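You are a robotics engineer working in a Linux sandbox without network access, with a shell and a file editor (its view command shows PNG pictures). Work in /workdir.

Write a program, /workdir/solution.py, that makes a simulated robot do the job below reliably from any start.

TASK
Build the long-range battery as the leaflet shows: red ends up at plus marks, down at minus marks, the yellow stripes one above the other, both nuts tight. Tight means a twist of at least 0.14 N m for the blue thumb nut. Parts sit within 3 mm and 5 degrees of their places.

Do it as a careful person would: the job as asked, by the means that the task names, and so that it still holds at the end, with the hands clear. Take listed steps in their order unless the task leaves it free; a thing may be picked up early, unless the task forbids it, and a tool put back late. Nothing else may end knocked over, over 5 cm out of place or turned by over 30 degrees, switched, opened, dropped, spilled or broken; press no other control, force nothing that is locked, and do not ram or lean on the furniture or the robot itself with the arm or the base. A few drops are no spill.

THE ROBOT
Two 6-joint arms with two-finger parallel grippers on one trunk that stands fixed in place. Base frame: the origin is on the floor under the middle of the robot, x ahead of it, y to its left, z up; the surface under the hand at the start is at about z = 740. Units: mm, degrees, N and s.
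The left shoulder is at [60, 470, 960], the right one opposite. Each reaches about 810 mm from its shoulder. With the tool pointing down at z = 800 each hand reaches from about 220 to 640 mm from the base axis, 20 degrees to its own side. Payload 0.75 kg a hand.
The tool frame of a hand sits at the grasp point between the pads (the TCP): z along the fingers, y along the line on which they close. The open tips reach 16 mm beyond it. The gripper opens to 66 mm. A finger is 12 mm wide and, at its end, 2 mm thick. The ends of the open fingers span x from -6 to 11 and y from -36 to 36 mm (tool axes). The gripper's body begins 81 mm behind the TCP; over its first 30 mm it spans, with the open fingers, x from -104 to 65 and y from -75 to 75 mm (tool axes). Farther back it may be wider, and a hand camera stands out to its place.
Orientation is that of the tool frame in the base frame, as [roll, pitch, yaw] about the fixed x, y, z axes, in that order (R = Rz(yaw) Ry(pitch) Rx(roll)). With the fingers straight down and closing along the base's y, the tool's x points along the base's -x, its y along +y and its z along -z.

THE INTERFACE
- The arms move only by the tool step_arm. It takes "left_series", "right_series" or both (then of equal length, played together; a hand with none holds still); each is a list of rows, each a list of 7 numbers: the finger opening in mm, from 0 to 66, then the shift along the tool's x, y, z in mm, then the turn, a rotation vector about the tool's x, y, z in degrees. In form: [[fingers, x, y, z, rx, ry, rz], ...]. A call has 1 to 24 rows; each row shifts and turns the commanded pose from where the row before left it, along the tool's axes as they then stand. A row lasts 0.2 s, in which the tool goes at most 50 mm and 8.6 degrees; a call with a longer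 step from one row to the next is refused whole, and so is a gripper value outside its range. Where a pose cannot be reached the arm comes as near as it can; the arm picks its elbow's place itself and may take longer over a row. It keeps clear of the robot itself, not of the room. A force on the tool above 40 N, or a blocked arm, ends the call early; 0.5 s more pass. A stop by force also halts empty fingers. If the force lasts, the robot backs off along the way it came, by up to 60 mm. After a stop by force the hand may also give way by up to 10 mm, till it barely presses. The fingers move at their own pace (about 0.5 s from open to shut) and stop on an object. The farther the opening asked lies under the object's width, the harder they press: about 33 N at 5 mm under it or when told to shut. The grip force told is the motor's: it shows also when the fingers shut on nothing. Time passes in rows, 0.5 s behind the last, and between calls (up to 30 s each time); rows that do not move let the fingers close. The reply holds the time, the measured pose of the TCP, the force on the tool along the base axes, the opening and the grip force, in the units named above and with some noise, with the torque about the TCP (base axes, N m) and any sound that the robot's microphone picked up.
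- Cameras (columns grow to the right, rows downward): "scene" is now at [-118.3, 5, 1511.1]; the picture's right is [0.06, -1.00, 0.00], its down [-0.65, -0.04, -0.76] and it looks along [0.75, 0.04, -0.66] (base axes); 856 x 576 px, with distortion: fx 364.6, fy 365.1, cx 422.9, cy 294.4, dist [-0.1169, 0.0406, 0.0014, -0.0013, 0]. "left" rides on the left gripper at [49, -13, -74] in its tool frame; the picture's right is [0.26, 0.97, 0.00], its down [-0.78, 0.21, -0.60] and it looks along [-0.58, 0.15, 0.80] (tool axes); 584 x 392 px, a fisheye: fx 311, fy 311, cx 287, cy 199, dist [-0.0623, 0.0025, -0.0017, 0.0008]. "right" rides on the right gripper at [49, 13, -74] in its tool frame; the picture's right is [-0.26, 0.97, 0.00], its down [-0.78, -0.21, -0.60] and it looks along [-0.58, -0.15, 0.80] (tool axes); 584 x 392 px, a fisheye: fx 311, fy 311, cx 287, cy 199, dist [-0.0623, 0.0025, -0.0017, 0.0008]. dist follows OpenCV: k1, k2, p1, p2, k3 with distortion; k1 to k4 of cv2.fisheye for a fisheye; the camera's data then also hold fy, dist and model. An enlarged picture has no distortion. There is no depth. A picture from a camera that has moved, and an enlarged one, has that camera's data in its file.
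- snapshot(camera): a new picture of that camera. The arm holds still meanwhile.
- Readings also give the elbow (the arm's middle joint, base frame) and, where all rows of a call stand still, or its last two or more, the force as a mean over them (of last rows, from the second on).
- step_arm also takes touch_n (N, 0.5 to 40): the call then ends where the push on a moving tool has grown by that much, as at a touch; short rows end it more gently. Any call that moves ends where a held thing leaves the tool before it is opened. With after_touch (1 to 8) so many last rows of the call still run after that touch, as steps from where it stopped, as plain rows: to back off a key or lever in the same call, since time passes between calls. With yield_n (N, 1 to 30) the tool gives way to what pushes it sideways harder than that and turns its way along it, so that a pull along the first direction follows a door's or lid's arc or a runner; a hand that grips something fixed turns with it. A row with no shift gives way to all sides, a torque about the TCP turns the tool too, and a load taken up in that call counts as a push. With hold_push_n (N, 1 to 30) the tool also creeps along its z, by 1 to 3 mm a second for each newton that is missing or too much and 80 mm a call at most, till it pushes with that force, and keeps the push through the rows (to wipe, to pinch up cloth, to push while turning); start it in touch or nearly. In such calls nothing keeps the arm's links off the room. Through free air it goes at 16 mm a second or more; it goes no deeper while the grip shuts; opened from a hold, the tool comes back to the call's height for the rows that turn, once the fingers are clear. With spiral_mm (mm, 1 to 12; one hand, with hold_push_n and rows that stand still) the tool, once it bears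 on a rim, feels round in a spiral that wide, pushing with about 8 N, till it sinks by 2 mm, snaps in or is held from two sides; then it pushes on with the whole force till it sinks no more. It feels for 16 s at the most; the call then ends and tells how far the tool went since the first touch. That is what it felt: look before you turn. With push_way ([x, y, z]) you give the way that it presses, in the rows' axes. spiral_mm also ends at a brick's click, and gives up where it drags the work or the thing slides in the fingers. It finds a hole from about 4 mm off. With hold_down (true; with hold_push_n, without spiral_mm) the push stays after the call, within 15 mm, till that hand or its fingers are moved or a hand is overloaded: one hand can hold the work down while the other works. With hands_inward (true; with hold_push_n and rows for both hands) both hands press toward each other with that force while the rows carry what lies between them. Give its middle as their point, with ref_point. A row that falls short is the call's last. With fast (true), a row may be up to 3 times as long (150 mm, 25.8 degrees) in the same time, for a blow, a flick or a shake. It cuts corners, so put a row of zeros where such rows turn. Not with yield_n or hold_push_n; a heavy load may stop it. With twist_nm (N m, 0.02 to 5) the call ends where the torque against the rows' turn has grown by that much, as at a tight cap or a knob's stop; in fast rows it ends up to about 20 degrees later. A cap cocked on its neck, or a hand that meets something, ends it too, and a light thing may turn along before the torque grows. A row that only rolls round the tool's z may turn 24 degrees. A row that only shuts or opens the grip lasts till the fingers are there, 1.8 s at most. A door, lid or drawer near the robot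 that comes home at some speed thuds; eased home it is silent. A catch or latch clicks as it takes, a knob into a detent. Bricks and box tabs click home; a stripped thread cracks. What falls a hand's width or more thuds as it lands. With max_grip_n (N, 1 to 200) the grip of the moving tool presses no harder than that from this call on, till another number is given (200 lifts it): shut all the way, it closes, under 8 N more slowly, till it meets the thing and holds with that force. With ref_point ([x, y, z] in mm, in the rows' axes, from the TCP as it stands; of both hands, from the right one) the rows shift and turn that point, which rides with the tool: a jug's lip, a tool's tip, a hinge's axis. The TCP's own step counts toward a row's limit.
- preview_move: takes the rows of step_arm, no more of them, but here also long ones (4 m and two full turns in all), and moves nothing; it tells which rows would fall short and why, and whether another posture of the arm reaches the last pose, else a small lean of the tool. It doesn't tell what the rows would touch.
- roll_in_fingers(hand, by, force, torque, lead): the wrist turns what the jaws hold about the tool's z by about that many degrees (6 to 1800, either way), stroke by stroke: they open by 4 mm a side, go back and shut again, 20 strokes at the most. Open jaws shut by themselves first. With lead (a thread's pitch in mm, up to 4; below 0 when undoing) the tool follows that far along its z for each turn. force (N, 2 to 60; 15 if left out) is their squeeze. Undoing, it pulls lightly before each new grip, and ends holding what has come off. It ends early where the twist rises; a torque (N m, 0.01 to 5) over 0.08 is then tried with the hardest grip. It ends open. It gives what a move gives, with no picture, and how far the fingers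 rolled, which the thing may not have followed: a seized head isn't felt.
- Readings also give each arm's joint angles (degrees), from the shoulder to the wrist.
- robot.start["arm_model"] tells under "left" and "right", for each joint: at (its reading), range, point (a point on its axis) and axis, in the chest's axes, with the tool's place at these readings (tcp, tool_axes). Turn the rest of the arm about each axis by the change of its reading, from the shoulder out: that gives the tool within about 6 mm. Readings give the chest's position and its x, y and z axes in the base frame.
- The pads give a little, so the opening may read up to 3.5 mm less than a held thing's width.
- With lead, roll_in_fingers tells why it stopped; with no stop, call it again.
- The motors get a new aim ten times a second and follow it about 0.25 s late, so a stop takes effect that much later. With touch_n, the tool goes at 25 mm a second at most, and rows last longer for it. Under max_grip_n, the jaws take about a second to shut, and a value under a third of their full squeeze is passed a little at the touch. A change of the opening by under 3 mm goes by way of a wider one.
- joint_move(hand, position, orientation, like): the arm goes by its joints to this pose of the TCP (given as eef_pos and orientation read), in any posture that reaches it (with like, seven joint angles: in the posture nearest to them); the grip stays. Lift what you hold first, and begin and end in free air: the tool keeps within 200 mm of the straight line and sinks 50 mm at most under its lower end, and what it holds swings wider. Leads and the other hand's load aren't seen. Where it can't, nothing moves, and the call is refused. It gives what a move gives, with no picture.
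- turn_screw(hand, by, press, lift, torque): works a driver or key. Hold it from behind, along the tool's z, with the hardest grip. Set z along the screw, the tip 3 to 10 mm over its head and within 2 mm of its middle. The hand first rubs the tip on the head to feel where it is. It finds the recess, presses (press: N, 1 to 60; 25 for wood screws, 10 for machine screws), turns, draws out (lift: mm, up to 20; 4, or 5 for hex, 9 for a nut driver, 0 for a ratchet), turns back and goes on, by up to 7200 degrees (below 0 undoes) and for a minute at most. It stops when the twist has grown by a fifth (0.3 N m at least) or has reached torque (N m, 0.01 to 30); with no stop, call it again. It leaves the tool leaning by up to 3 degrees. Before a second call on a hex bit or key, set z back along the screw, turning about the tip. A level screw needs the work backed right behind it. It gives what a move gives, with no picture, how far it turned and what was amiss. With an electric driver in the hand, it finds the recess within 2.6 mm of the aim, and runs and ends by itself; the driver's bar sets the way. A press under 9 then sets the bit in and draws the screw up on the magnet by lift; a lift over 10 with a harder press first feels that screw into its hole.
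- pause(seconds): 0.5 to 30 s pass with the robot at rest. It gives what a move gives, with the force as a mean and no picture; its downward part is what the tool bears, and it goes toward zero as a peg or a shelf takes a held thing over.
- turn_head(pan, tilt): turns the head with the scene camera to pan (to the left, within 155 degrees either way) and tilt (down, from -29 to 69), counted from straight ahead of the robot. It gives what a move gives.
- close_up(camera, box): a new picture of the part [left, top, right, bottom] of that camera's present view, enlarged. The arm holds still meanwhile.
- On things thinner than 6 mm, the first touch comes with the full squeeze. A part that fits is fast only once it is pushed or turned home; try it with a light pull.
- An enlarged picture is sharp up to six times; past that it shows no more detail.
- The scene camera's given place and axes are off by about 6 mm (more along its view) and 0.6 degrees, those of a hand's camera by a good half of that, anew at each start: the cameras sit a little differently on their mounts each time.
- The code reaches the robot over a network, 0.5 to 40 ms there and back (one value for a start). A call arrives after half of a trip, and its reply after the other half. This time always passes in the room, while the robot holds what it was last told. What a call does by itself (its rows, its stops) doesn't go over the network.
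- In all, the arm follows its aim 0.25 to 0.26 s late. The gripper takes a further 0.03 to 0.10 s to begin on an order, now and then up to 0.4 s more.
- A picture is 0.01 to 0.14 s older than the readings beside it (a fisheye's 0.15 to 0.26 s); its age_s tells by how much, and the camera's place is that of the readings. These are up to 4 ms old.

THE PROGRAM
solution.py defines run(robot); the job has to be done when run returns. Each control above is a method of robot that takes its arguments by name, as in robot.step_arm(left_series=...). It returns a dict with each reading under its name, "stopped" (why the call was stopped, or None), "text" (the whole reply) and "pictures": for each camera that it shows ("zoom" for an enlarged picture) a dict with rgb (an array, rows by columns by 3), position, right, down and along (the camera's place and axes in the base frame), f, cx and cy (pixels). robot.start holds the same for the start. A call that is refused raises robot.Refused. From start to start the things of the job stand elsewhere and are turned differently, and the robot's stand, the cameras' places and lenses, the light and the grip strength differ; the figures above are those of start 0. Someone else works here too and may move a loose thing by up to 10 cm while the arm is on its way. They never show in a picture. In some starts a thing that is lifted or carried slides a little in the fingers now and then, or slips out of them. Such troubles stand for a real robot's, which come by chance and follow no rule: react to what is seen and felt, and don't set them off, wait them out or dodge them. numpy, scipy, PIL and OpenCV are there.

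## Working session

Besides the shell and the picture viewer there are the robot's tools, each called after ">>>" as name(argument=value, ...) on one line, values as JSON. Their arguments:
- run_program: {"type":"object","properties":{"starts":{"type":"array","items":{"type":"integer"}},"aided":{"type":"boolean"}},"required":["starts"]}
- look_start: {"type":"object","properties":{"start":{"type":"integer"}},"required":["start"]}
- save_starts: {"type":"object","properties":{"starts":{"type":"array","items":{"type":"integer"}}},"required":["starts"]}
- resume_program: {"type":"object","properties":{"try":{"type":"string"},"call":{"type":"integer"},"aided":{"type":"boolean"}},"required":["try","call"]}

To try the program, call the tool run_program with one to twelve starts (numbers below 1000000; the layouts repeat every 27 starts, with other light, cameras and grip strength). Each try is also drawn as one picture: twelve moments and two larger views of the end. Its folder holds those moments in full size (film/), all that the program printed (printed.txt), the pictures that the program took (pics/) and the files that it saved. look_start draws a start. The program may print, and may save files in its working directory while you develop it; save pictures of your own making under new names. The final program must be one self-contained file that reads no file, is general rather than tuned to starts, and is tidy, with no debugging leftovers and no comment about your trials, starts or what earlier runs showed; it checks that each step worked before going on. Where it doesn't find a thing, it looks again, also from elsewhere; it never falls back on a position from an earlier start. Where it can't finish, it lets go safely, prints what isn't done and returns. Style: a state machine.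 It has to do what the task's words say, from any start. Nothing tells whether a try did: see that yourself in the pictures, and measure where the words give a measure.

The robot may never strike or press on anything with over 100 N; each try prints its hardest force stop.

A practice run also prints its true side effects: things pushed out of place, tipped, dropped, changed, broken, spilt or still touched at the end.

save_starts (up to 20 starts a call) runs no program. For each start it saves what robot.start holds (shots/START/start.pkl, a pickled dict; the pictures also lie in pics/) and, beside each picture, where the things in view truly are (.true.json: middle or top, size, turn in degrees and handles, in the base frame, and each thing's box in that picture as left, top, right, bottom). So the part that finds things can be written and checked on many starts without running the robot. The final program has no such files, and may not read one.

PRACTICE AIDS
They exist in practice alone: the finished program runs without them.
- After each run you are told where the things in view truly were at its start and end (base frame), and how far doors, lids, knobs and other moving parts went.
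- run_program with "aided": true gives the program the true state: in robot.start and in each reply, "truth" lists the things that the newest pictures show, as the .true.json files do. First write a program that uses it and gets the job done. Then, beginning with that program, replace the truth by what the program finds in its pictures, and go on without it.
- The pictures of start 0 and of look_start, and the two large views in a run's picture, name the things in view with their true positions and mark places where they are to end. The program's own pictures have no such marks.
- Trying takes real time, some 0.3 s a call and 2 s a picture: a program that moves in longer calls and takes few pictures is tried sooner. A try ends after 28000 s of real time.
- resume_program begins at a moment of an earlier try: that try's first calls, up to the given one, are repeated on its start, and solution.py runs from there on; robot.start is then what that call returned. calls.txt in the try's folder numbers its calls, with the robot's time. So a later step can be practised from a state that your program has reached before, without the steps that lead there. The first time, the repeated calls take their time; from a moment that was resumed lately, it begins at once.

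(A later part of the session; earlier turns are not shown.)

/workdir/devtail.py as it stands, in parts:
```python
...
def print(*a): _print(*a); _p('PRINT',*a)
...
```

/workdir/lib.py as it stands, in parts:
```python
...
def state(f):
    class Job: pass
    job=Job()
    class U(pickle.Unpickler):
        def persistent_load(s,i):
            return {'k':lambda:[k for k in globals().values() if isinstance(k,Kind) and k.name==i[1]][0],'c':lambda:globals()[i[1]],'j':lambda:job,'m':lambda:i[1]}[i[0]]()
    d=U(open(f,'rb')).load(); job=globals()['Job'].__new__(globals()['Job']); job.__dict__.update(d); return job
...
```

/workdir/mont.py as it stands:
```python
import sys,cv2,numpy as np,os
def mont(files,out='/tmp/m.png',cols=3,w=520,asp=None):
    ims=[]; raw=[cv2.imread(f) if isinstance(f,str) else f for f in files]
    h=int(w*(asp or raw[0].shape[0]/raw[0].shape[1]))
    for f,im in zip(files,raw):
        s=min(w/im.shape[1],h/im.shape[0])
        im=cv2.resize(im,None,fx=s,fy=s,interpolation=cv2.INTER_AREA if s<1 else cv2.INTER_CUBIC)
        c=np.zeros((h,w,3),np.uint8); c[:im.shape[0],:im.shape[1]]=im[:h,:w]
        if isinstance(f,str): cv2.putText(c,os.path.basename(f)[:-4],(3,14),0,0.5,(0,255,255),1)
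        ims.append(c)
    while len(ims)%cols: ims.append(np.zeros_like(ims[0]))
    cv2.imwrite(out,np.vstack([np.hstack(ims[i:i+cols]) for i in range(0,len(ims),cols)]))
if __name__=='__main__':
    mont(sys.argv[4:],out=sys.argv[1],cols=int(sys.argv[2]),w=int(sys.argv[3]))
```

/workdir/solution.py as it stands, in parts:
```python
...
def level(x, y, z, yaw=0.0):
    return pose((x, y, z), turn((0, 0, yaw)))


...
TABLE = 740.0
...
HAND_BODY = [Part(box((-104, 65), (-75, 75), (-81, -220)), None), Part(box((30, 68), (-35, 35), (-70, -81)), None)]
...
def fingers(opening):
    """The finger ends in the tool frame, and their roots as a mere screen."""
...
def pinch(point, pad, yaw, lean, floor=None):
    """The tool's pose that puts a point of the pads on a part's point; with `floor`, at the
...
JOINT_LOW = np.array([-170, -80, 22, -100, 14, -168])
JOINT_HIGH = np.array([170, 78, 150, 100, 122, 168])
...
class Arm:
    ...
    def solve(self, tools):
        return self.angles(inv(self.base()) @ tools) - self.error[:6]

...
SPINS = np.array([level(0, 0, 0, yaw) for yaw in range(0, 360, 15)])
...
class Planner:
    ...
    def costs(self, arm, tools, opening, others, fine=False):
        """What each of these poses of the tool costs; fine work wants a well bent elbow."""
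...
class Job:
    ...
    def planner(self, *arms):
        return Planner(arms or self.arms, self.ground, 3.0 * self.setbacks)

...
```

>>> run_program(starts=[62,63,64,65,66,67,68,69,71,72,73,74])

```text
start 62: the program ran to its end; ended at 1025 s after 706 calls; force stops 0; side effects: none; picture: runs/063_start62/film.png
truly, at the start (base frame, mm): cell holder middle [616.0, 138.0, 784.0], turned 130.0 degrees; teal cell middle [539.0, -209.0, 775.0], turned -26.0 degrees; teal cell middle [424.0, -90.0, 780.0], turned -72.0 degrees; teal cell middle [556.0, 4.0, 775.0], turned 98.0 degrees; teal cell middle [397.0, -11.0, 780.0], turned -72.0 degrees; teal cell middle [271.0, 340.0, 775.0], turned 42.0 degrees; teal cell middle [447.0, 138.0, 780.0], turned -106.0 degrees; contact lid middle [331.0, 495.0, 751.0], turned 175.0 degrees; blue thumb nut middle [676.0, -189.0, 747.0], turned -64.0 degrees; blue thumb nut middle [451.0, -336.0, 747.0], turned 22.0 degrees; cell rack middle [411.0, -51.0, 750.0], turned -72.0 degrees; cell rack middle [458.0, 178.0, 750.0], turned -106.0 degrees
truly, at the end (base frame, mm): cell holder middle [291.0, -40.0, 784.0], turned 88.0 degrees; teal cell middle [268.0, -65.0, 779.0], turned 49.0 degrees; teal cell middle [312.0, -66.0, 779.0], turned -31.0 degrees; teal cell middle [269.0, -40.0, 779.0], turned -46.0 degrees; teal cell middle [270.0, -15.0, 779.0], turned -33.0 degrees; teal cell middle [314.0, -17.0, 779.0], turned -151.0 degrees; contact lid middle [291.0, -41.0, 825.0], turned 88.0 degrees; blue thumb nut middle [720.0, -159.0, 747.0], turned -65.0 degrees; blue thumb nut middle [280.0, -89.0, 827.0], turned -12.0 degrees; flight stack plate middle [403.0, -698.0, 751.0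], turned -87.0 degrees; blue motor arm middle [405.0, -781.0, 760.0], turned 4.0 degrees; cell rack middle [458.0, 179.0, 750.0], turned -106.0 degrees; red motor arm middle [400.0, -853.0, 760.0], turned 2.0 degrees
red-up cell built in
red-up cell built in
red-up cell built in
red-down cell built in
red-down cell built in
red-down cell built in
lid built in
nut built in
nut run down by 2049 degrees
fetch: the nut is not where it was
choose: there is no way to build the nut in
choose: there is no way to build the nut in
choose: there is no way to build the nut in
choose: there is no way to build the nut in
choose: there is no way to build the nut in
choose: there is no way to build the nut in
choose: there is no way to build the nut in
choose: there is no way to build the nut in
choose: there is no way to build the nut in
choose: there is no way to build the nut in
choose: there is no way to build the nut in
not done: building a nut in, tightening the nuts

start 63: the program ran to its end; ended at 1259 s after 970 calls; force stops 0; side effects: none; picture: runs/063_start63/film.png
truly, at the start (base frame, mm): cell holder middle [529.0, 40.0, 784.0], turned 77.0 degrees; teal cell middle [583.0, -158.0, 775.0], turned -162.0 degrees; teal cell middle [380.0, -129.0, 780.0], turned -103.0 degrees; teal cell middle [592.0, 249.0, 775.0], turned -26.0 degrees; teal cell middle [400.0, -48.0, 780.0], turned -103.0 degrees; teal cell middle [555.0, 139.0, 775.0], turned -180.0 degrees; teal cell middle [422.0, 114.0, 780.0], turned -82.0 degrees; contact lid middle [450.0, 328.0, 751.0], turned 130.0 degrees; blue thumb nut middle [560.0, -235.0, 747.0], turned -142.0 degrees; blue thumb nut middle [466.0, -199.0, 747.0], turned -136.0 degrees; cell rack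 middle [416.0, 155.0, 750.0], turned -82.0 degrees; cell rack middle [390.0, -88.0, 750.0], turned -103.0 degrees; leaflet middle [729.0, 52.0, 873.0], turned -90.0 degrees
truly, at the end (base frame, mm): cell holder middle [263.0, -16.0, 784.0], turned 16.0 degrees; teal cell middle [281.0, 12.0, 779.0], turned 171.0 degrees; teal cell middle [257.0, 5.0, 779.0], turned -133.0 degrees; teal cell middle [233.0, -2.0, 779.0], turned -160.0 degrees; teal cell middle [293.0, -30.0, 779.0], turned -134.0 degrees; teal cell middle [269.0, -37.0, 779.0], turned 48.0 degrees; teal cell middle [246.0, -44.0, 779.0], turned 165.0 degrees; contact lid middle [263.0, -16.0, 825.0], turned 16.0 degrees; blue thumb nut middle [308.0, 6.0, 827.0], turned -10.0 degrees; blue thumb nut middle [214.0, -21.0, 827.0], turned -174.0 degrees; flight stack plate middle [403.0, -698.0, 751.0], turned -87.0 degrees; blue motor arm middle [405.0, -781.0, 760.0], turned 4.0 degrees; cell rack middle [415.0, 156.0, 750.0], turned -83.0 degrees; red motor arm middle [400.0, -853.0, 760.0], turned 2.0 degrees
red-up cell built in
red-up cell built in
red-up cell built in
red-down cell built in
red-down cell built in
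red-down cell built in
lid built in
nut built in
nut run down by 2049 degrees
nut built in
nut run down by 2049 degrees
nut tightened with up to 0.23 N m
nut tightened with up to 0.22 N m
the battery is built

start 64: the program ran to its end; ended at 1078 s after 770 calls; force stops 0; side effects: none; picture: runs/063_start64/film.png
truly, at the start (base frame, mm): cell holder middle [410.0, 8.0, 784.0], turned -38.0 degrees; teal cell middle [427.0, -168.0, 775.0], turned 147.0 degrees; teal cell middle [564.0, -122.0, 780.0], turned -103.0 degrees; teal cell middle [336.0, 188.0, 775.0], turned 174.0 degrees; teal cell middle [582.0, -40.0, 780.0], turned -103.0 degrees; teal cell middle [418.0, 110.0, 775.0], turned -140.0 degrees; teal cell middle [548.0, 137.0, 780.0], turned -93.0 degrees; contact lid middle [568.0, 395.0, 751.0], turned -133.0 degrees; blue thumb nut middle [512.0, -189.0, 747.0], turned -169.0 degrees; blue thumb nut middle [394.0, -298.0, 747.0], turned 96.0 degrees; cell rack middle [573.0, -81.0, 750.0], turned -103.0 degrees; cell rack middle [550.0, 179.0, 750.0], turned -93.0 degrees
truly, at the end (base frame, mm): cell holder middle [328.0, -35.0, 784.0], turned -7.0 degrees; teal cell middle [326.0, -56.0, 779.0], turned 155.0 degrees; teal cell middle [350.0, -59.0, 779.0], turned -141.0 degrees; teal cell middle [356.0, -16.0, 779.0], turned -178.0 degrees; teal cell middle [300.0, -54.0, 779.0], turned 29.0 degrees; teal cell middle [306.0, -10.0, 779.0], turned 138.0 degrees; teal cell middle [331.0, -13.0, 779.0], turned -52.0 degrees; contact lid middle [328.0, -34.0, 825.0], turned -7.0 degrees; blue thumb nut middle [378.0, -31.0, 827.0], turned -74.0 degrees; blue thumb nut middle [281.0, -20.0, 827.0], turned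 -62.0 degrees; flight stack plate middle [403.0, -698.0, 751.0], turned -87.0 degrees; blue motor arm middle [405.0, -781.0, 760.0], turned 4.0 degrees; red motor arm middle [400.0, -853.0, 760.0], turned 2.0 degrees
red-up cell built in
red-up cell built in
red-up cell built in
red-down cell built in
red-down cell built in
red-down cell built in
lid built in
nut built in
nut run down by 2049 degrees
nut built in
nut run down by 2049 degrees
nut tightened with up to 0.23 N m
nut tightened with up to 0.26 N m
the battery is built

start 65: the program ran to its end; ended at 1192 s after 904 calls; force stops 0; side effects: none; picture: runs/063_start65/film.png
truly, at the start (base frame, mm): cell holder middle [367.0, -177.0, 784.0], turned 64.0 degrees; teal cell middle [381.0, -292.0, 775.0], turned 87.0 degrees; teal cell middle [516.0, -40.0, 780.0], turned -82.0 degrees; teal cell middle [537.0, 252.0, 775.0], turned -132.0 degrees; teal cell middle [504.0, 44.0, 780.0], turned -82.0 degrees; teal cell middle [462.0, 174.0, 775.0], turned -30.0 degrees; teal cell middle [343.0, 93.0, 780.0], turned -100.0 degrees; contact lid middle [572.0, 426.0, 751.0], turned -148.0 degrees; blue thumb nut middle [488.0, -231.0, 747.0], turned -23.0 degrees; blue thumb nut middle [560.0, -278.0, 747.0], turned -14.0 degrees; cell rack middle [350.0, 134.0, 750.0], turned -100.0 degrees; cell rack middle [510.0, 2.0, 750.0], turned -82.0 degrees; leaflet middle [771.0, 92.0, 873.0], turned -89.0 degrees
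truly, at the end (base frame, mm): cell holder middle [326.0, -26.0, 784.0], turned 148.0 degrees; teal cell middle [335.0, -58.0, 779.0], turned 54.0 degrees; teal cell middle [314.0, -44.0, 779.0], turned -152.0 degrees; teal cell middle [338.0, -7.0, 779.0], turned 166.0 degrees; teal cell middle [359.0, -21.0, 779.0], turned -77.0 degrees; teal cell middle [293.0, -31.0, 779.0], turned -62.0 degrees; teal cell middle [317.0, 6.0, 779.0], turned -77.0 degrees; contact lid middle [326.0, -26.0, 825.0], turned 148.0 degrees; blue thumb nut middle [280.0, -8.0, 827.0], turned 171.0 degrees; blue thumb nut middle [363.0, -60.0, 827.0], turned 9.0 degrees; flight stack plate middle [403.0, -698.0, 751.0], turned -87.0 degrees; blue motor arm middle [405.0, -781.0, 760.0], turned 4.0 degrees; cell rack middle [350.0, 135.0, 750.0], turned -101.0 degrees; red motor arm middle [400.0, -853.0, 760.0], turned 2.0 degrees
red-up cell built in
red-up cell built in
red-up cell built in
red-down cell built in
red-down cell built in
red-down cell built in
lid built in
nut built in
nut run down by 2048 degrees
nut built in
nut run down by 2049 degrees
nut tightened with up to 0.22 N m
nut tightened with up to 0.25 N m
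the battery is built

start 66: the program ran to its end; ended at 1188 s after 848 calls; force stops 0; side effects: none; picture: runs/063_start66/film.png
truly, at the start (base frame, mm): cell holder middle [513.0, 6.0, 784.0], turned 49.0 degrees; teal cell middle [590.0, -201.0, 775.0], turned -80.0 degrees; teal cell middle [356.0, -138.0, 780.0], turned -97.0 degrees; teal cell middle [557.0, 121.0, 775.0], turned 147.0 degrees; teal cell middle [366.0, -55.0, 780.0], turned -97.0 degrees; teal cell middle [392.0, 34.0, 775.0], turned -168.0 degrees; teal cell middle [437.0, 164.0, 780.0], turned -62.0 degrees; contact lid middle [546.0, 375.0, 751.0], turned 92.0 degrees; blue thumb nut middle [478.0, -190.0, 747.0], turned -157.0 degrees; blue thumb nut middle [588.0, -344.0, 747.0], turned -122.0 degrees; cell rack middle [418.0, 201.0, 750.0], turned -62.0 degrees; cell rack middle [361.0, -96.0, 750.0], turned -97.0 degrees; leaflet middle [768.0, 145.0, 873.0], turned -80.0 degrees
truly, at the end (base frame, mm): cell holder middle [282.0, 69.0, 784.0], turned 43.0 degrees; teal cell middle [249.0, 69.0, 779.0], turned -23.0 degrees; teal cell middle [267.0, 85.0, 779.0], turned -92.0 degrees; teal cell middle [297.0, 53.0, 779.0], turned 84.0 degrees; teal cell middle [279.0, 36.0, 779.0], turned -168.0 degrees; teal cell middle [285.0, 102.0, 779.0], turned 99.0 degrees; teal cell middle [315.0, 70.0, 779.0], turned -151.0 degrees; contact lid middle [282.0, 70.0, 825.0], turned 43.0 degrees; blue thumb nut middle [240.0, 43.0, 827.0], turned 7.0 degrees; blue thumb nut middle [312.0, 109.0, 827.0], turned 45.0 degrees; flight stack plate middle [403.0, -748.0, 751.0], turned -87.0 degrees; cell rack middle [416.0, 202.0, 750.0], turned -62.0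 degrees; blue motor arm middle [405.0, -831.0, 760.0], turned 4.0 degrees
red-up cell built in
red-up cell built in
red-up cell built in
red-down cell built in
red-down cell built in
red-down cell built in
lid built in
nut built in
nut run down by 2049 degrees
nut built in
nut run down by 2049 degrees
nut tightened with up to 0.23 N m
nut tightened with up to 0.21 N m
the battery is built

start 67: the program ran to its end; ended at 1096 s after 766 calls; force stops 0; side effects: none; picture: runs/063_start67/film.png
truly, at the start (base frame, mm): cell holder middle [447.0, -15.0, 784.0], turned 101.0 degrees; teal cell middle [645.0, 81.0, 775.0], turned 59.0 degrees; teal cell middle [581.0, -200.0, 780.0], turned -70.0 degrees; teal cell middle [399.0, 246.0, 775.0], turned -161.0 degrees; teal cell middle [551.0, -122.0, 780.0], turned -70.0 degrees; teal cell middle [622.0, 157.0, 775.0], turned -5.0 degrees; teal cell middle [461.0, 152.0, 780.0], turned -100.0 degrees; contact lid middle [638.0, 370.0, 751.0], turned -64.0 degrees; blue thumb nut middle [458.0, -226.0, 747.0], turned 120.0 degrees; blue thumb nut middle [363.0, -283.0, 747.0], turned -102.0 degrees; cell rack middle [468.0, 193.0, 750.0], turned -100.0 degrees; cell rack middle [566.0, -161.0, 750.0], turned -70.0 degrees
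truly, at the end (base frame, mm): cell holder middle [337.0, -44.0, 784.0], turned 134.0 degrees; teal cell middle [339.0, -77.0, 779.0], turned 58.0 degrees; teal cell middle [322.0, -59.0, 779.0], turned -152.0 degrees; teal cell middle [354.0, -30.0, 779.0], turned 138.0 degrees; teal cell middle [371.0, -47.0, 779.0], turned -151.0 degrees; teal cell middle [304.0, -41.0, 779.0], turned -51.0 degrees; teal cell middle [336.0, -11.0, 779.0], turned -107.0 degrees; contact lid middle [337.0, -44.0, 825.0], turned 134.0 degrees; blue thumb nut middle [365.0, -86.0, 827.0], turned 174.0 degrees; blue thumb nut middle [297.0, -15.0, 827.0], turned 104.0 degrees; flight stack plate middle [453.0, -748.0, 751.0], turned -87.0 degrees; cell rack middle [468.0, 194.0, 750.0], turned -101.0 degrees; blue motor arm middle [455.0, -831.0, 760.0], turned 4.0 degrees
red-up cell built in
red-up cell built in
red-up cell built in
red-down cell built in
red-down cell built in
red-down cell built in
lid built in
nut built in
nut run down by 2049 degrees
nut built in
nut run down by 2049 degrees
nut tightened with up to 0.27 N m
nut tightened with up to 0.24 N m
the battery is built

start 68: the program ran to its end; ended at 1135 s after 813 calls; force stops 0; side effects: none; picture: runs/063_start68/film.png
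truly, at the start (base frame, mm): cell holder middle [434.0, -22.0, 784.0], turned -148.0 degrees; teal cell middle [438.0, 103.0, 775.0], turned -83.0 degrees; teal cell middle [489.0, -221.0, 780.0], turned -76.0 degrees; teal cell middle [371.0, 185.0, 775.0], turned 94.0 degrees; teal cell middle [469.0, -139.0, 780.0], turned -76.0 degrees; teal cell middle [496.0, 109.0, 775.0], turned 40.0 degrees; teal cell middle [410.0, 190.0, 780.0], turned -75.0 degrees; contact lid middle [325.0, 401.0, 751.0], turned -62.0 degrees; blue thumb nut middle [266.0, -101.0, 747.0], turned 21.0 degrees; blue thumb nut middle [384.0, -225.0, 747.0], turned -43.0 degrees; cell rack middle [399.0, 230.0, 750.0], turned -75.0 degrees; cell rack middle [479.0, -180.0, 750.0], turned -76.0 degrees; leaflet middle [678.0, -18.0, 873.0], turned -77.0 degrees
truly, at the end (base frame, mm): cell holder middle [341.0, -24.0, 784.0], turned -26.0 degrees; teal cell middle [329.0, 7.0, 779.0], turned -18.0 degrees; teal cell middle [309.0, -32.0, 779.0], turned -131.0 degrees; teal cell middle [373.0, -16.0, 779.0], turned 52.0 degrees; teal cell middle [354.0, -54.0, 779.0], turned -147.0 degrees; teal cell middle [331.0, -44.0, 779.0], turned -32.0 degrees; teal cell middle [351.0, -5.0, 779.0], turned -71.0 degrees; contact lid middle [341.0, -24.0, 825.0], turned -26.0 degrees; blue thumb nut middle [389.0, -38.0, 827.0], turned -43.0 degrees; blue thumb nut middle [301.0, 6.0, 827.0], turned 106.0 degrees; flight stack plate middle [403.0, -748.0, 751.0], turned -87.0 degrees; cell rack middle [398.0, 231.0, 750.0], turned -75.0 degrees; cell rack middle [477.0, -181.0, 750.0], turned -76.0 degrees; blue motor arm middle [405.0, -831.0, 760.0], turned 4.0 degrees
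red-up cell built in
red-up cell built in
red-up cell built in
red-down cell built in
red-down cell built in
red-down cell built in
lid built in
nut built in
nut run down by 2049 degrees
nut built in
nut run down by 2049 degrees
nut tightened with up to 0.28 N m
nut tightened with up to 0.24 N m
the battery is built

start 69: the program ran to its end; ended at 1117 s after 801 calls; force stops 0; side effects: none; picture: runs/063_start69/film.png
truly, at the start (base frame, mm): cell holder middle [599.0, 7.0, 784.0], turned 42.0 degrees; teal cell middle [515.0, 155.0, 775.0], turned -14.0 degrees; teal cell middle [393.0, -160.0, 780.0], turned -92.0 degrees; teal cell middle [610.0, 172.0, 775.0], turned -156.0 degrees; teal cell middle [396.0, -76.0, 780.0], turned -92.0 degrees; teal cell middle [487.0, 89.0, 775.0], turned 7.0 degrees; teal cell middle [367.0, 183.0, 780.0], turned -92.0 degrees; contact lid middle [583.0, 408.0, 751.0], turned 5.0 degrees; blue thumb nut middle [582.0, -151.0, 747.0], turned -87.0 degrees; blue thumb nut middle [506.0, -170.0, 747.0], turned 155.0 degrees; cell rack middle [394.0, -118.0, 750.0], turned -92.0 degrees; cell rack middle [368.0, 225.0, 750.0], turned -92.0 degrees
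truly, at the end (base frame, mm): cell holder middle [312.0, 53.0, 784.0], turned -88.0 degrees; teal cell middle [333.0, 79.0, 779.0], turned -41.0 degrees; teal cell middle [291.0, 28.0, 779.0], turned -43.0 degrees; teal cell middle [334.0, 29.0, 779.0], turned 142.0 degrees; teal cell middle [289.0, 77.0, 779.0], turned -43.0 degrees; teal cell middle [290.0, 52.0, 779.0], turned -20.0 degrees; teal cell middle [334.0, 54.0, 779.0], turned -146.0 degrees; contact lid middle [311.0, 53.0, 825.0], turned -88.0 degrees; blue thumb nut middle [319.0, 102.0, 827.0], turned 12.0 degrees; blue thumb nut middle [322.0, 4.0, 827.0], turned 35.0 degrees; flight stack plate middle [403.0, -698.0, 751.0], turned -87.0 degrees; cell rack middle [367.0, 227.0, 750.0], turned -93.0 degrees; blue motor arm middle [405.0, -781.0, 760.0], turned 4.0 degrees; red motor arm middle [400.0, -853.0, 760.0], turned 2.0 degrees
red-up cell built in
red-up cell built in
red-up cell built in
red-down cell built in
red-down cell built in
red-down cell built in
lid built in
nut built in
nut run down by 2049 degrees
nut built in
nut run down by 2049 degrees
nut tightened with up to 0.26 N m
nut tightened with up to 0.25 N m
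the battery is built

start 71: the program ran to its end; ended at 1565 s after 1232 calls; force stops 0; side effects: none; picture: runs/063_start71/film.png
truly, at the start (base frame, mm): cell holder middle [475.0, 62.0, 784.0], turned 15.0 degrees; teal cell middle [521.0, 171.0, 775.0], turned 1.0 degrees; teal cell middle [473.0, -123.0, 780.0], turned -54.0 degrees; teal cell middle [541.0, -117.0, 775.0], turned -52.0 degrees; teal cell middle [424.0, -55.0, 780.0], turned -54.0 degrees; teal cell middle [626.0, 53.0, 775.0], turned -106.0 degrees; teal cell middle [451.0, 196.0, 780.0], turned -68.0 degrees; contact lid middle [482.0, 401.0, 751.0], turned -136.0 degrees; blue thumb nut middle [476.0, -285.0, 747.0], turned -123.0 degrees; blue thumb nut middle [584.0, -290.0, 747.0], turned -60.0 degrees; cell rack middle [435.0, 235.0, 750.0], turned -68.0 degrees; cell rack middle [448.0, -89.0, 750.0], turned -54.0 degrees
truly, at the end (base frame, mm): cell holder middle [265.0, -15.0, 784.0], turned -110.0 degrees; teal cell middle [294.0, 0.0, 779.0], turned -49.0 degrees; teal cell middle [235.0, -31.0, 779.0], turned -21.0 degrees; teal cell middle [244.0, -8.0, 779.0], turned -41.0 degrees; teal cell middle [252.0, 15.0, 779.0], turned -30.0 degrees; teal cell middle [276.0, -46.0, 779.0], turned 157.0 degrees; teal cell middle [285.0, -23.0, 779.0], turned -143.0 degrees; contact lid middle [264.0, -15.0, 825.0], turned -110.0 degrees; blue thumb nut middle [256.0, -64.0, 827.0], turned 161.0 degrees; blue thumb nut middle [290.0, 27.0, 826.0], turned 152.0 degrees; flight stack plate middle [453.0, -698.0, 751.0], turned -87.0 degrees; cell rack middle [434.0, 236.0, 750.0], turned -69.0 degrees; blue motor arm middle [455.0, -781.0,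 760.0], turned 4.0 degrees
red-up cell built in
red-up cell built in
red-up cell built in
red-down cell built in
red-down cell built in
red-down cell built in
lid built in
nut built in
nut run down by 2049 degrees
fetch: the nut is not where it was
insert: the nut does not go in
nut built in
nut run down by 2049 degrees
nut tightened with up to 0.23 N m
nut tightened with up to 0.29 N m
the battery is built

start 72: the program ran to its end; ended at 1327 s after 1042 calls; force stops 0; side effects: none; picture: runs/063_start72/film.png
truly, at the start (base frame, mm): cell holder middle [507.0, -44.0, 784.0], turned 105.0 degrees; teal cell middle [606.0, 234.0, 775.0], turned 148.0 degrees; teal cell middle [432.0, 98.0, 780.0], turned -114.0 degrees; teal cell middle [550.0, 291.0, 775.0], turned -134.0 degrees; teal cell middle [466.0, 174.0, 780.0], turned -114.0 degrees; teal cell middle [535.0, 155.0, 775.0], turned -179.0 degrees; teal cell middle [397.0, 279.0, 780.0], turned -109.0 degrees; contact lid middle [599.0, 493.0, 751.0], turned 96.0 degrees; blue thumb nut middle [479.0, -158.0, 747.0], turned -137.0 degrees; blue thumb nut middle [568.0, -256.0, 747.0], turned -53.0 degrees; cell rack middle [449.0, 136.0, 750.0], turned -114.0 degrees
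truly, at the end (base frame, mm): cell holder middle [320.0, -25.0, 784.0], turned 35.0 degrees; teal cell middle [287.0, -21.0, 779.0], turned 18.0 degrees; teal cell middle [328.0, 7.0, 779.0], turned 80.0 degrees; teal cell middle [308.0, -7.0, 779.0], turned 138.0 degrees; teal cell middle [313.0, -57.0, 779.0], turned 138.0 degrees; contact lid middle [320.0, -25.0, 825.0], turned 35.0 degrees; blue thumb nut middle [275.0, -45.0, 827.0], turned -134.0 degrees; blue thumb nut middle [355.0, 11.0, 827.0], turned -64.0 degrees; flight stack plate middle [403.0, -598.0, 751.0], turned -87.0 degrees; cell rack middle [410.0, 319.0, 750.0], turned -110.0 degrees; blue motor arm middle [405.0, -681.0, 760.0], turned 4.0 degrees; red motor arm middle [400.0, -753.0, 760.0], turned 2.0 degrees; green camera mount middle [543.0, -724.0, 753.0], turned -94.0 degrees
red-up cell built in
red-up cell built in
red-up cell built in
red-down cell built in
red-down cell built in
red-down cell built in
lid built in
nut built in
nut run down by 2049 degrees
nut built in
nut run down by 2049 degrees
nut tightened with up to 0.21 N m
nut tightened with up to 0.24 N m
the battery is built

start 73: the program ran to its end; ended at 1534 s after 1189 calls; force stops 0; side effects: none; picture: runs/063_start73/film.png
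truly, at the start (base frame, mm): cell holder middle [575.0, -28.0, 784.0], turned -96.0 degrees; teal cell middle [489.0, -192.0, 775.0], turned 18.0 degrees; teal cell middle [408.0, -152.0, 780.0], turned -98.0 degrees; teal cell middle [391.0, 135.0, 775.0], turned -143.0 degrees; teal cell middle [419.0, -69.0, 780.0], turned -98.0 degrees; teal cell middle [476.0, 81.0, 775.0], turned -70.0 degrees; teal cell middle [591.0, 170.0, 780.0], turned -96.0 degrees; contact lid middle [419.0, 428.0, 751.0], turned -123.0 degrees; blue thumb nut middle [334.0, -79.0, 747.0], turned -159.0 degrees; blue thumb nut middle [620.0, -193.0, 747.0], turned -30.0 degrees; cell rack middle [413.0, -110.0, 750.0], turned -98.0 degrees; cell rack middle [595.0, 211.0, 750.0], turned -96.0 degrees
truly, at the end (base frame, mm): cell holder middle [264.0, 70.0, 784.0], turned -138.0 degrees; teal cell middle [250.0, 86.0, 779.0], turned -13.0 degrees; teal cell middle [230.0, 70.0, 779.0], turned -82.0 degrees; teal cell middle [260.0, 36.0, 779.0], turned 93.0 degrees; teal cell middle [268.0, 102.0, 779.0], turned -104.0 degrees; teal cell middle [297.0, 70.0, 779.0], turned -134.0 degrees; teal cell middle [279.0, 53.0, 779.0], turned 163.0 degrees; contact lid middle [264.0, 70.0, 825.0], turned -138.0 degrees; blue thumb nut middle [234.0, 30.0, 827.0], turned 26.0 degrees; blue thumb nut middle [307.0, 96.0, 827.0], turned 15.0 degrees; flight stack plate middle [403.0, -698.0, 751.0], turned -87.0 degrees; blue motor arm middle [405.0, -781.0, 760.0], turned 4.0 degrees; red motor arm middle [400.0, -853.0, 760.0], turned 2.0 degrees
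red-up cell built in
red-up cell built in
red-up cell built in
insert: the red-down cell does not go in
red-down cell built in
red-down cell built in
red-down cell built in
lid built in
nut built in
nut run down by 2049 degrees
nut built in
nut run down by 2049 degrees
nut tightened with up to 0.24 N m
nut tightened with up to 0.24 N m
the battery is built

start 74: the program ran to its end; ended at 1351 s after 1036 calls; force stops 0; side effects: none; picture: runs/063_start74/film.png
truly, at the start (base frame, mm): cell holder middle [575.0, 85.0, 784.0], turned -99.0 degrees; teal cell middle [628.0, -67.0, 775.0], turned -37.0 degrees; teal cell middle [372.0, -187.0, 780.0], turned -81.0 degrees; teal cell middle [464.0, -48.0, 775.0], turned -44.0 degrees; teal cell middle [359.0, -104.0, 780.0], turned -81.0 degrees; teal cell middle [601.0, 207.0, 775.0], turned 176.0 degrees; teal cell middle [364.0, 113.0, 780.0], turned -99.0 degrees; contact lid middle [600.0, 344.0, 751.0], turned 123.0 degrees; blue thumb nut middle [405.0, -262.0, 747.0], turned 73.0 degrees; blue thumb nut middle [480.0, -329.0, 747.0], turned 136.0 degrees; cell rack middle [370.0, 154.0, 750.0], turned -99.0 degrees; cell rack middle [365.0, -146.0, 750.0], turned -81.0 degrees
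truly, at the end (base frame, mm): cell holder middle [307.0, -8.0, 784.0], turned 169.0 degrees; teal cell middle [303.0, -29.0, 779.0], turned -131.0 degrees; teal cell middle [328.0, -34.0, 779.0], turned -40.0 degrees; teal cell middle [287.0, 18.0, 779.0], turned -146.0 degrees; teal cell middle [312.0, 14.0, 779.0], turned 136.0 degrees; teal cell middle [336.0, 9.0, 779.0], turned -55.0 degrees; contact lid middle [307.0, -8.0, 825.0], turned 169.0 degrees; blue thumb nut middle [354.0, -26.0, 827.0], turned 99.0 degrees; blue thumb nut middle [257.0, -8.0, 827.0], turned -170.0 degrees; flight stack plate middle [403.0, -748.0, 751.0], turned -87.0 degrees; cell rack middle [370.0, 155.0, 750.0], turned -99.0 degrees; blue motor arm middle [405.0, -831.0, 760.0], turned 4.0 degrees; cell rack middle [364.0, -148.0, 750.0], turned -81.0 degrees
red-up cell built in
red-up cell built in
fetch: the fingers did not get round the red-up cell
red-up cell built in
red-down cell built in
red-down cell built in
red-down cell built in
lid built in
nut built in
nut run down by 2049 degrees
nut built in
nut run down by 2049 degrees
nut tightened with up to 0.21 N m
nut tightened with up to 0.15 N m
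the battery is built
```

View /workdir/runs/063_start62/film.png

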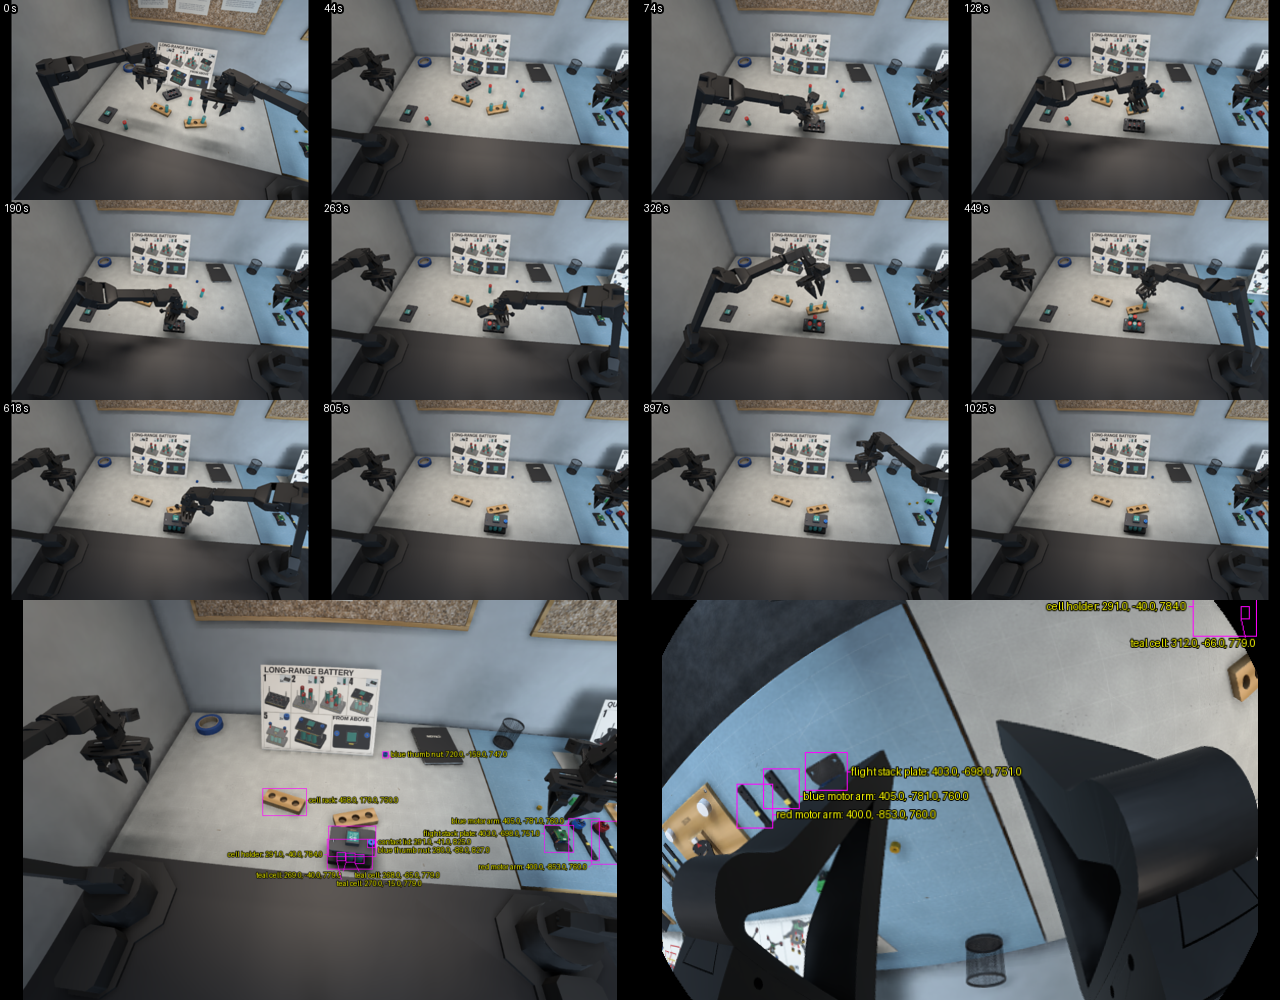

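View /workdir/runs/063_start74/film.png

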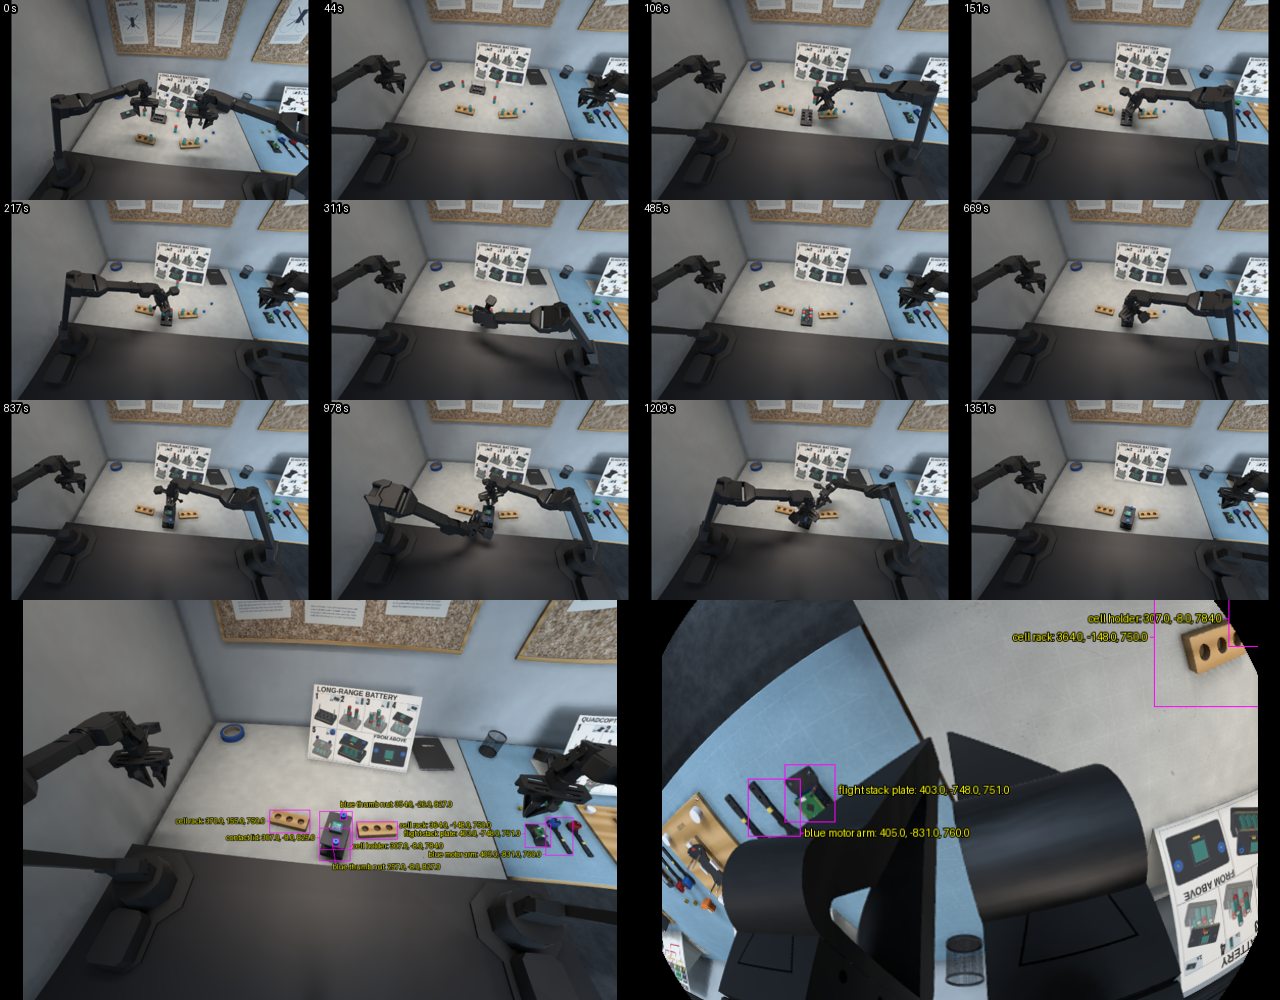

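```bash
cd /workdir; cmp solution.py solution_063.py && echo same; cat > t50.py <<'E'
from lib import *
j=state(sorted(glob.glob('runs/051_start0/s*_choose.pkl'))[3])
P=j.planner(); arm=j.arms[1]
at=level(720,-159,TABLE)
for lean in (-36,-43,-50,-57,-64,-71,-78):
    g=pinch((0,0,0),(1.2,0,11),0,lean,1.5)
    tools=(at@SPINS)@g
    q=arm.solve(tools); able=((q>JOINT_LOW)&(q<JOINT_HIGH)).all(1)
    c=P.costs(arm,tools,36,[])
    corners=np.vstack([p.points for p in fingers(36)+HAND_BODY]); h=(tools[:,2,:3]@corners.T+tools[:,2,3:]-TABLE).min(1)
    print(lean,able.sum(),round(q[:,2].max(),1),round(c.min(),1),round(h.min(),1))
print(JOINT_LOW)
E
python3 t50.py; tail -25 runs/063_start74/calls.txt | tr '\n' ';'; ls runs/063_start74
```

```text
same
-36 0 8.5 2000.0 0.9
-43 0 29.7 2000.0 1.0
-50 1 39.6 17.1 1.2
-57 0 45.9 2000.0 -1.7
-64 0 49.8 2000.0 -14.4
-71 0 51.6 2000.0 -26.9
-78 0 51.4 2000.0 -38.9
[-170  -80   22 -100   14 -168]
1012 1308.3 s pause;1013 1308.3 s close_up;1014 1310.1 s step_arm;1015 1311.1 s pause;1016 1311.2 s close_up;1017 1313.2 s step_arm;1018 1314.7 s step_arm;1019 1316.2 s step_arm;1020 1321.6 s step_arm;1021 1326.9 s step_arm;1022 1327.6 s step_arm;1023 1328.3 s joint_move;1024 1330.2 s step_arm;1025 1332.0 s step_arm;1026 1336.1 s step_arm;1027 1336.8 s joint_move;1028 1336.8 s close_up;1029 1336.8 s close_up;1030 1343.0 s step_arm;1031 1343.8 s joint_move;1032 1344.8 s pause;1033 1344.8 s close_up;1034 1346.9 s step_arm;1035 1350.6 s step_arm;1036 1351.4 s joint_move;calls.txt
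film
film.png
pics
printed.txt
solution.py
```

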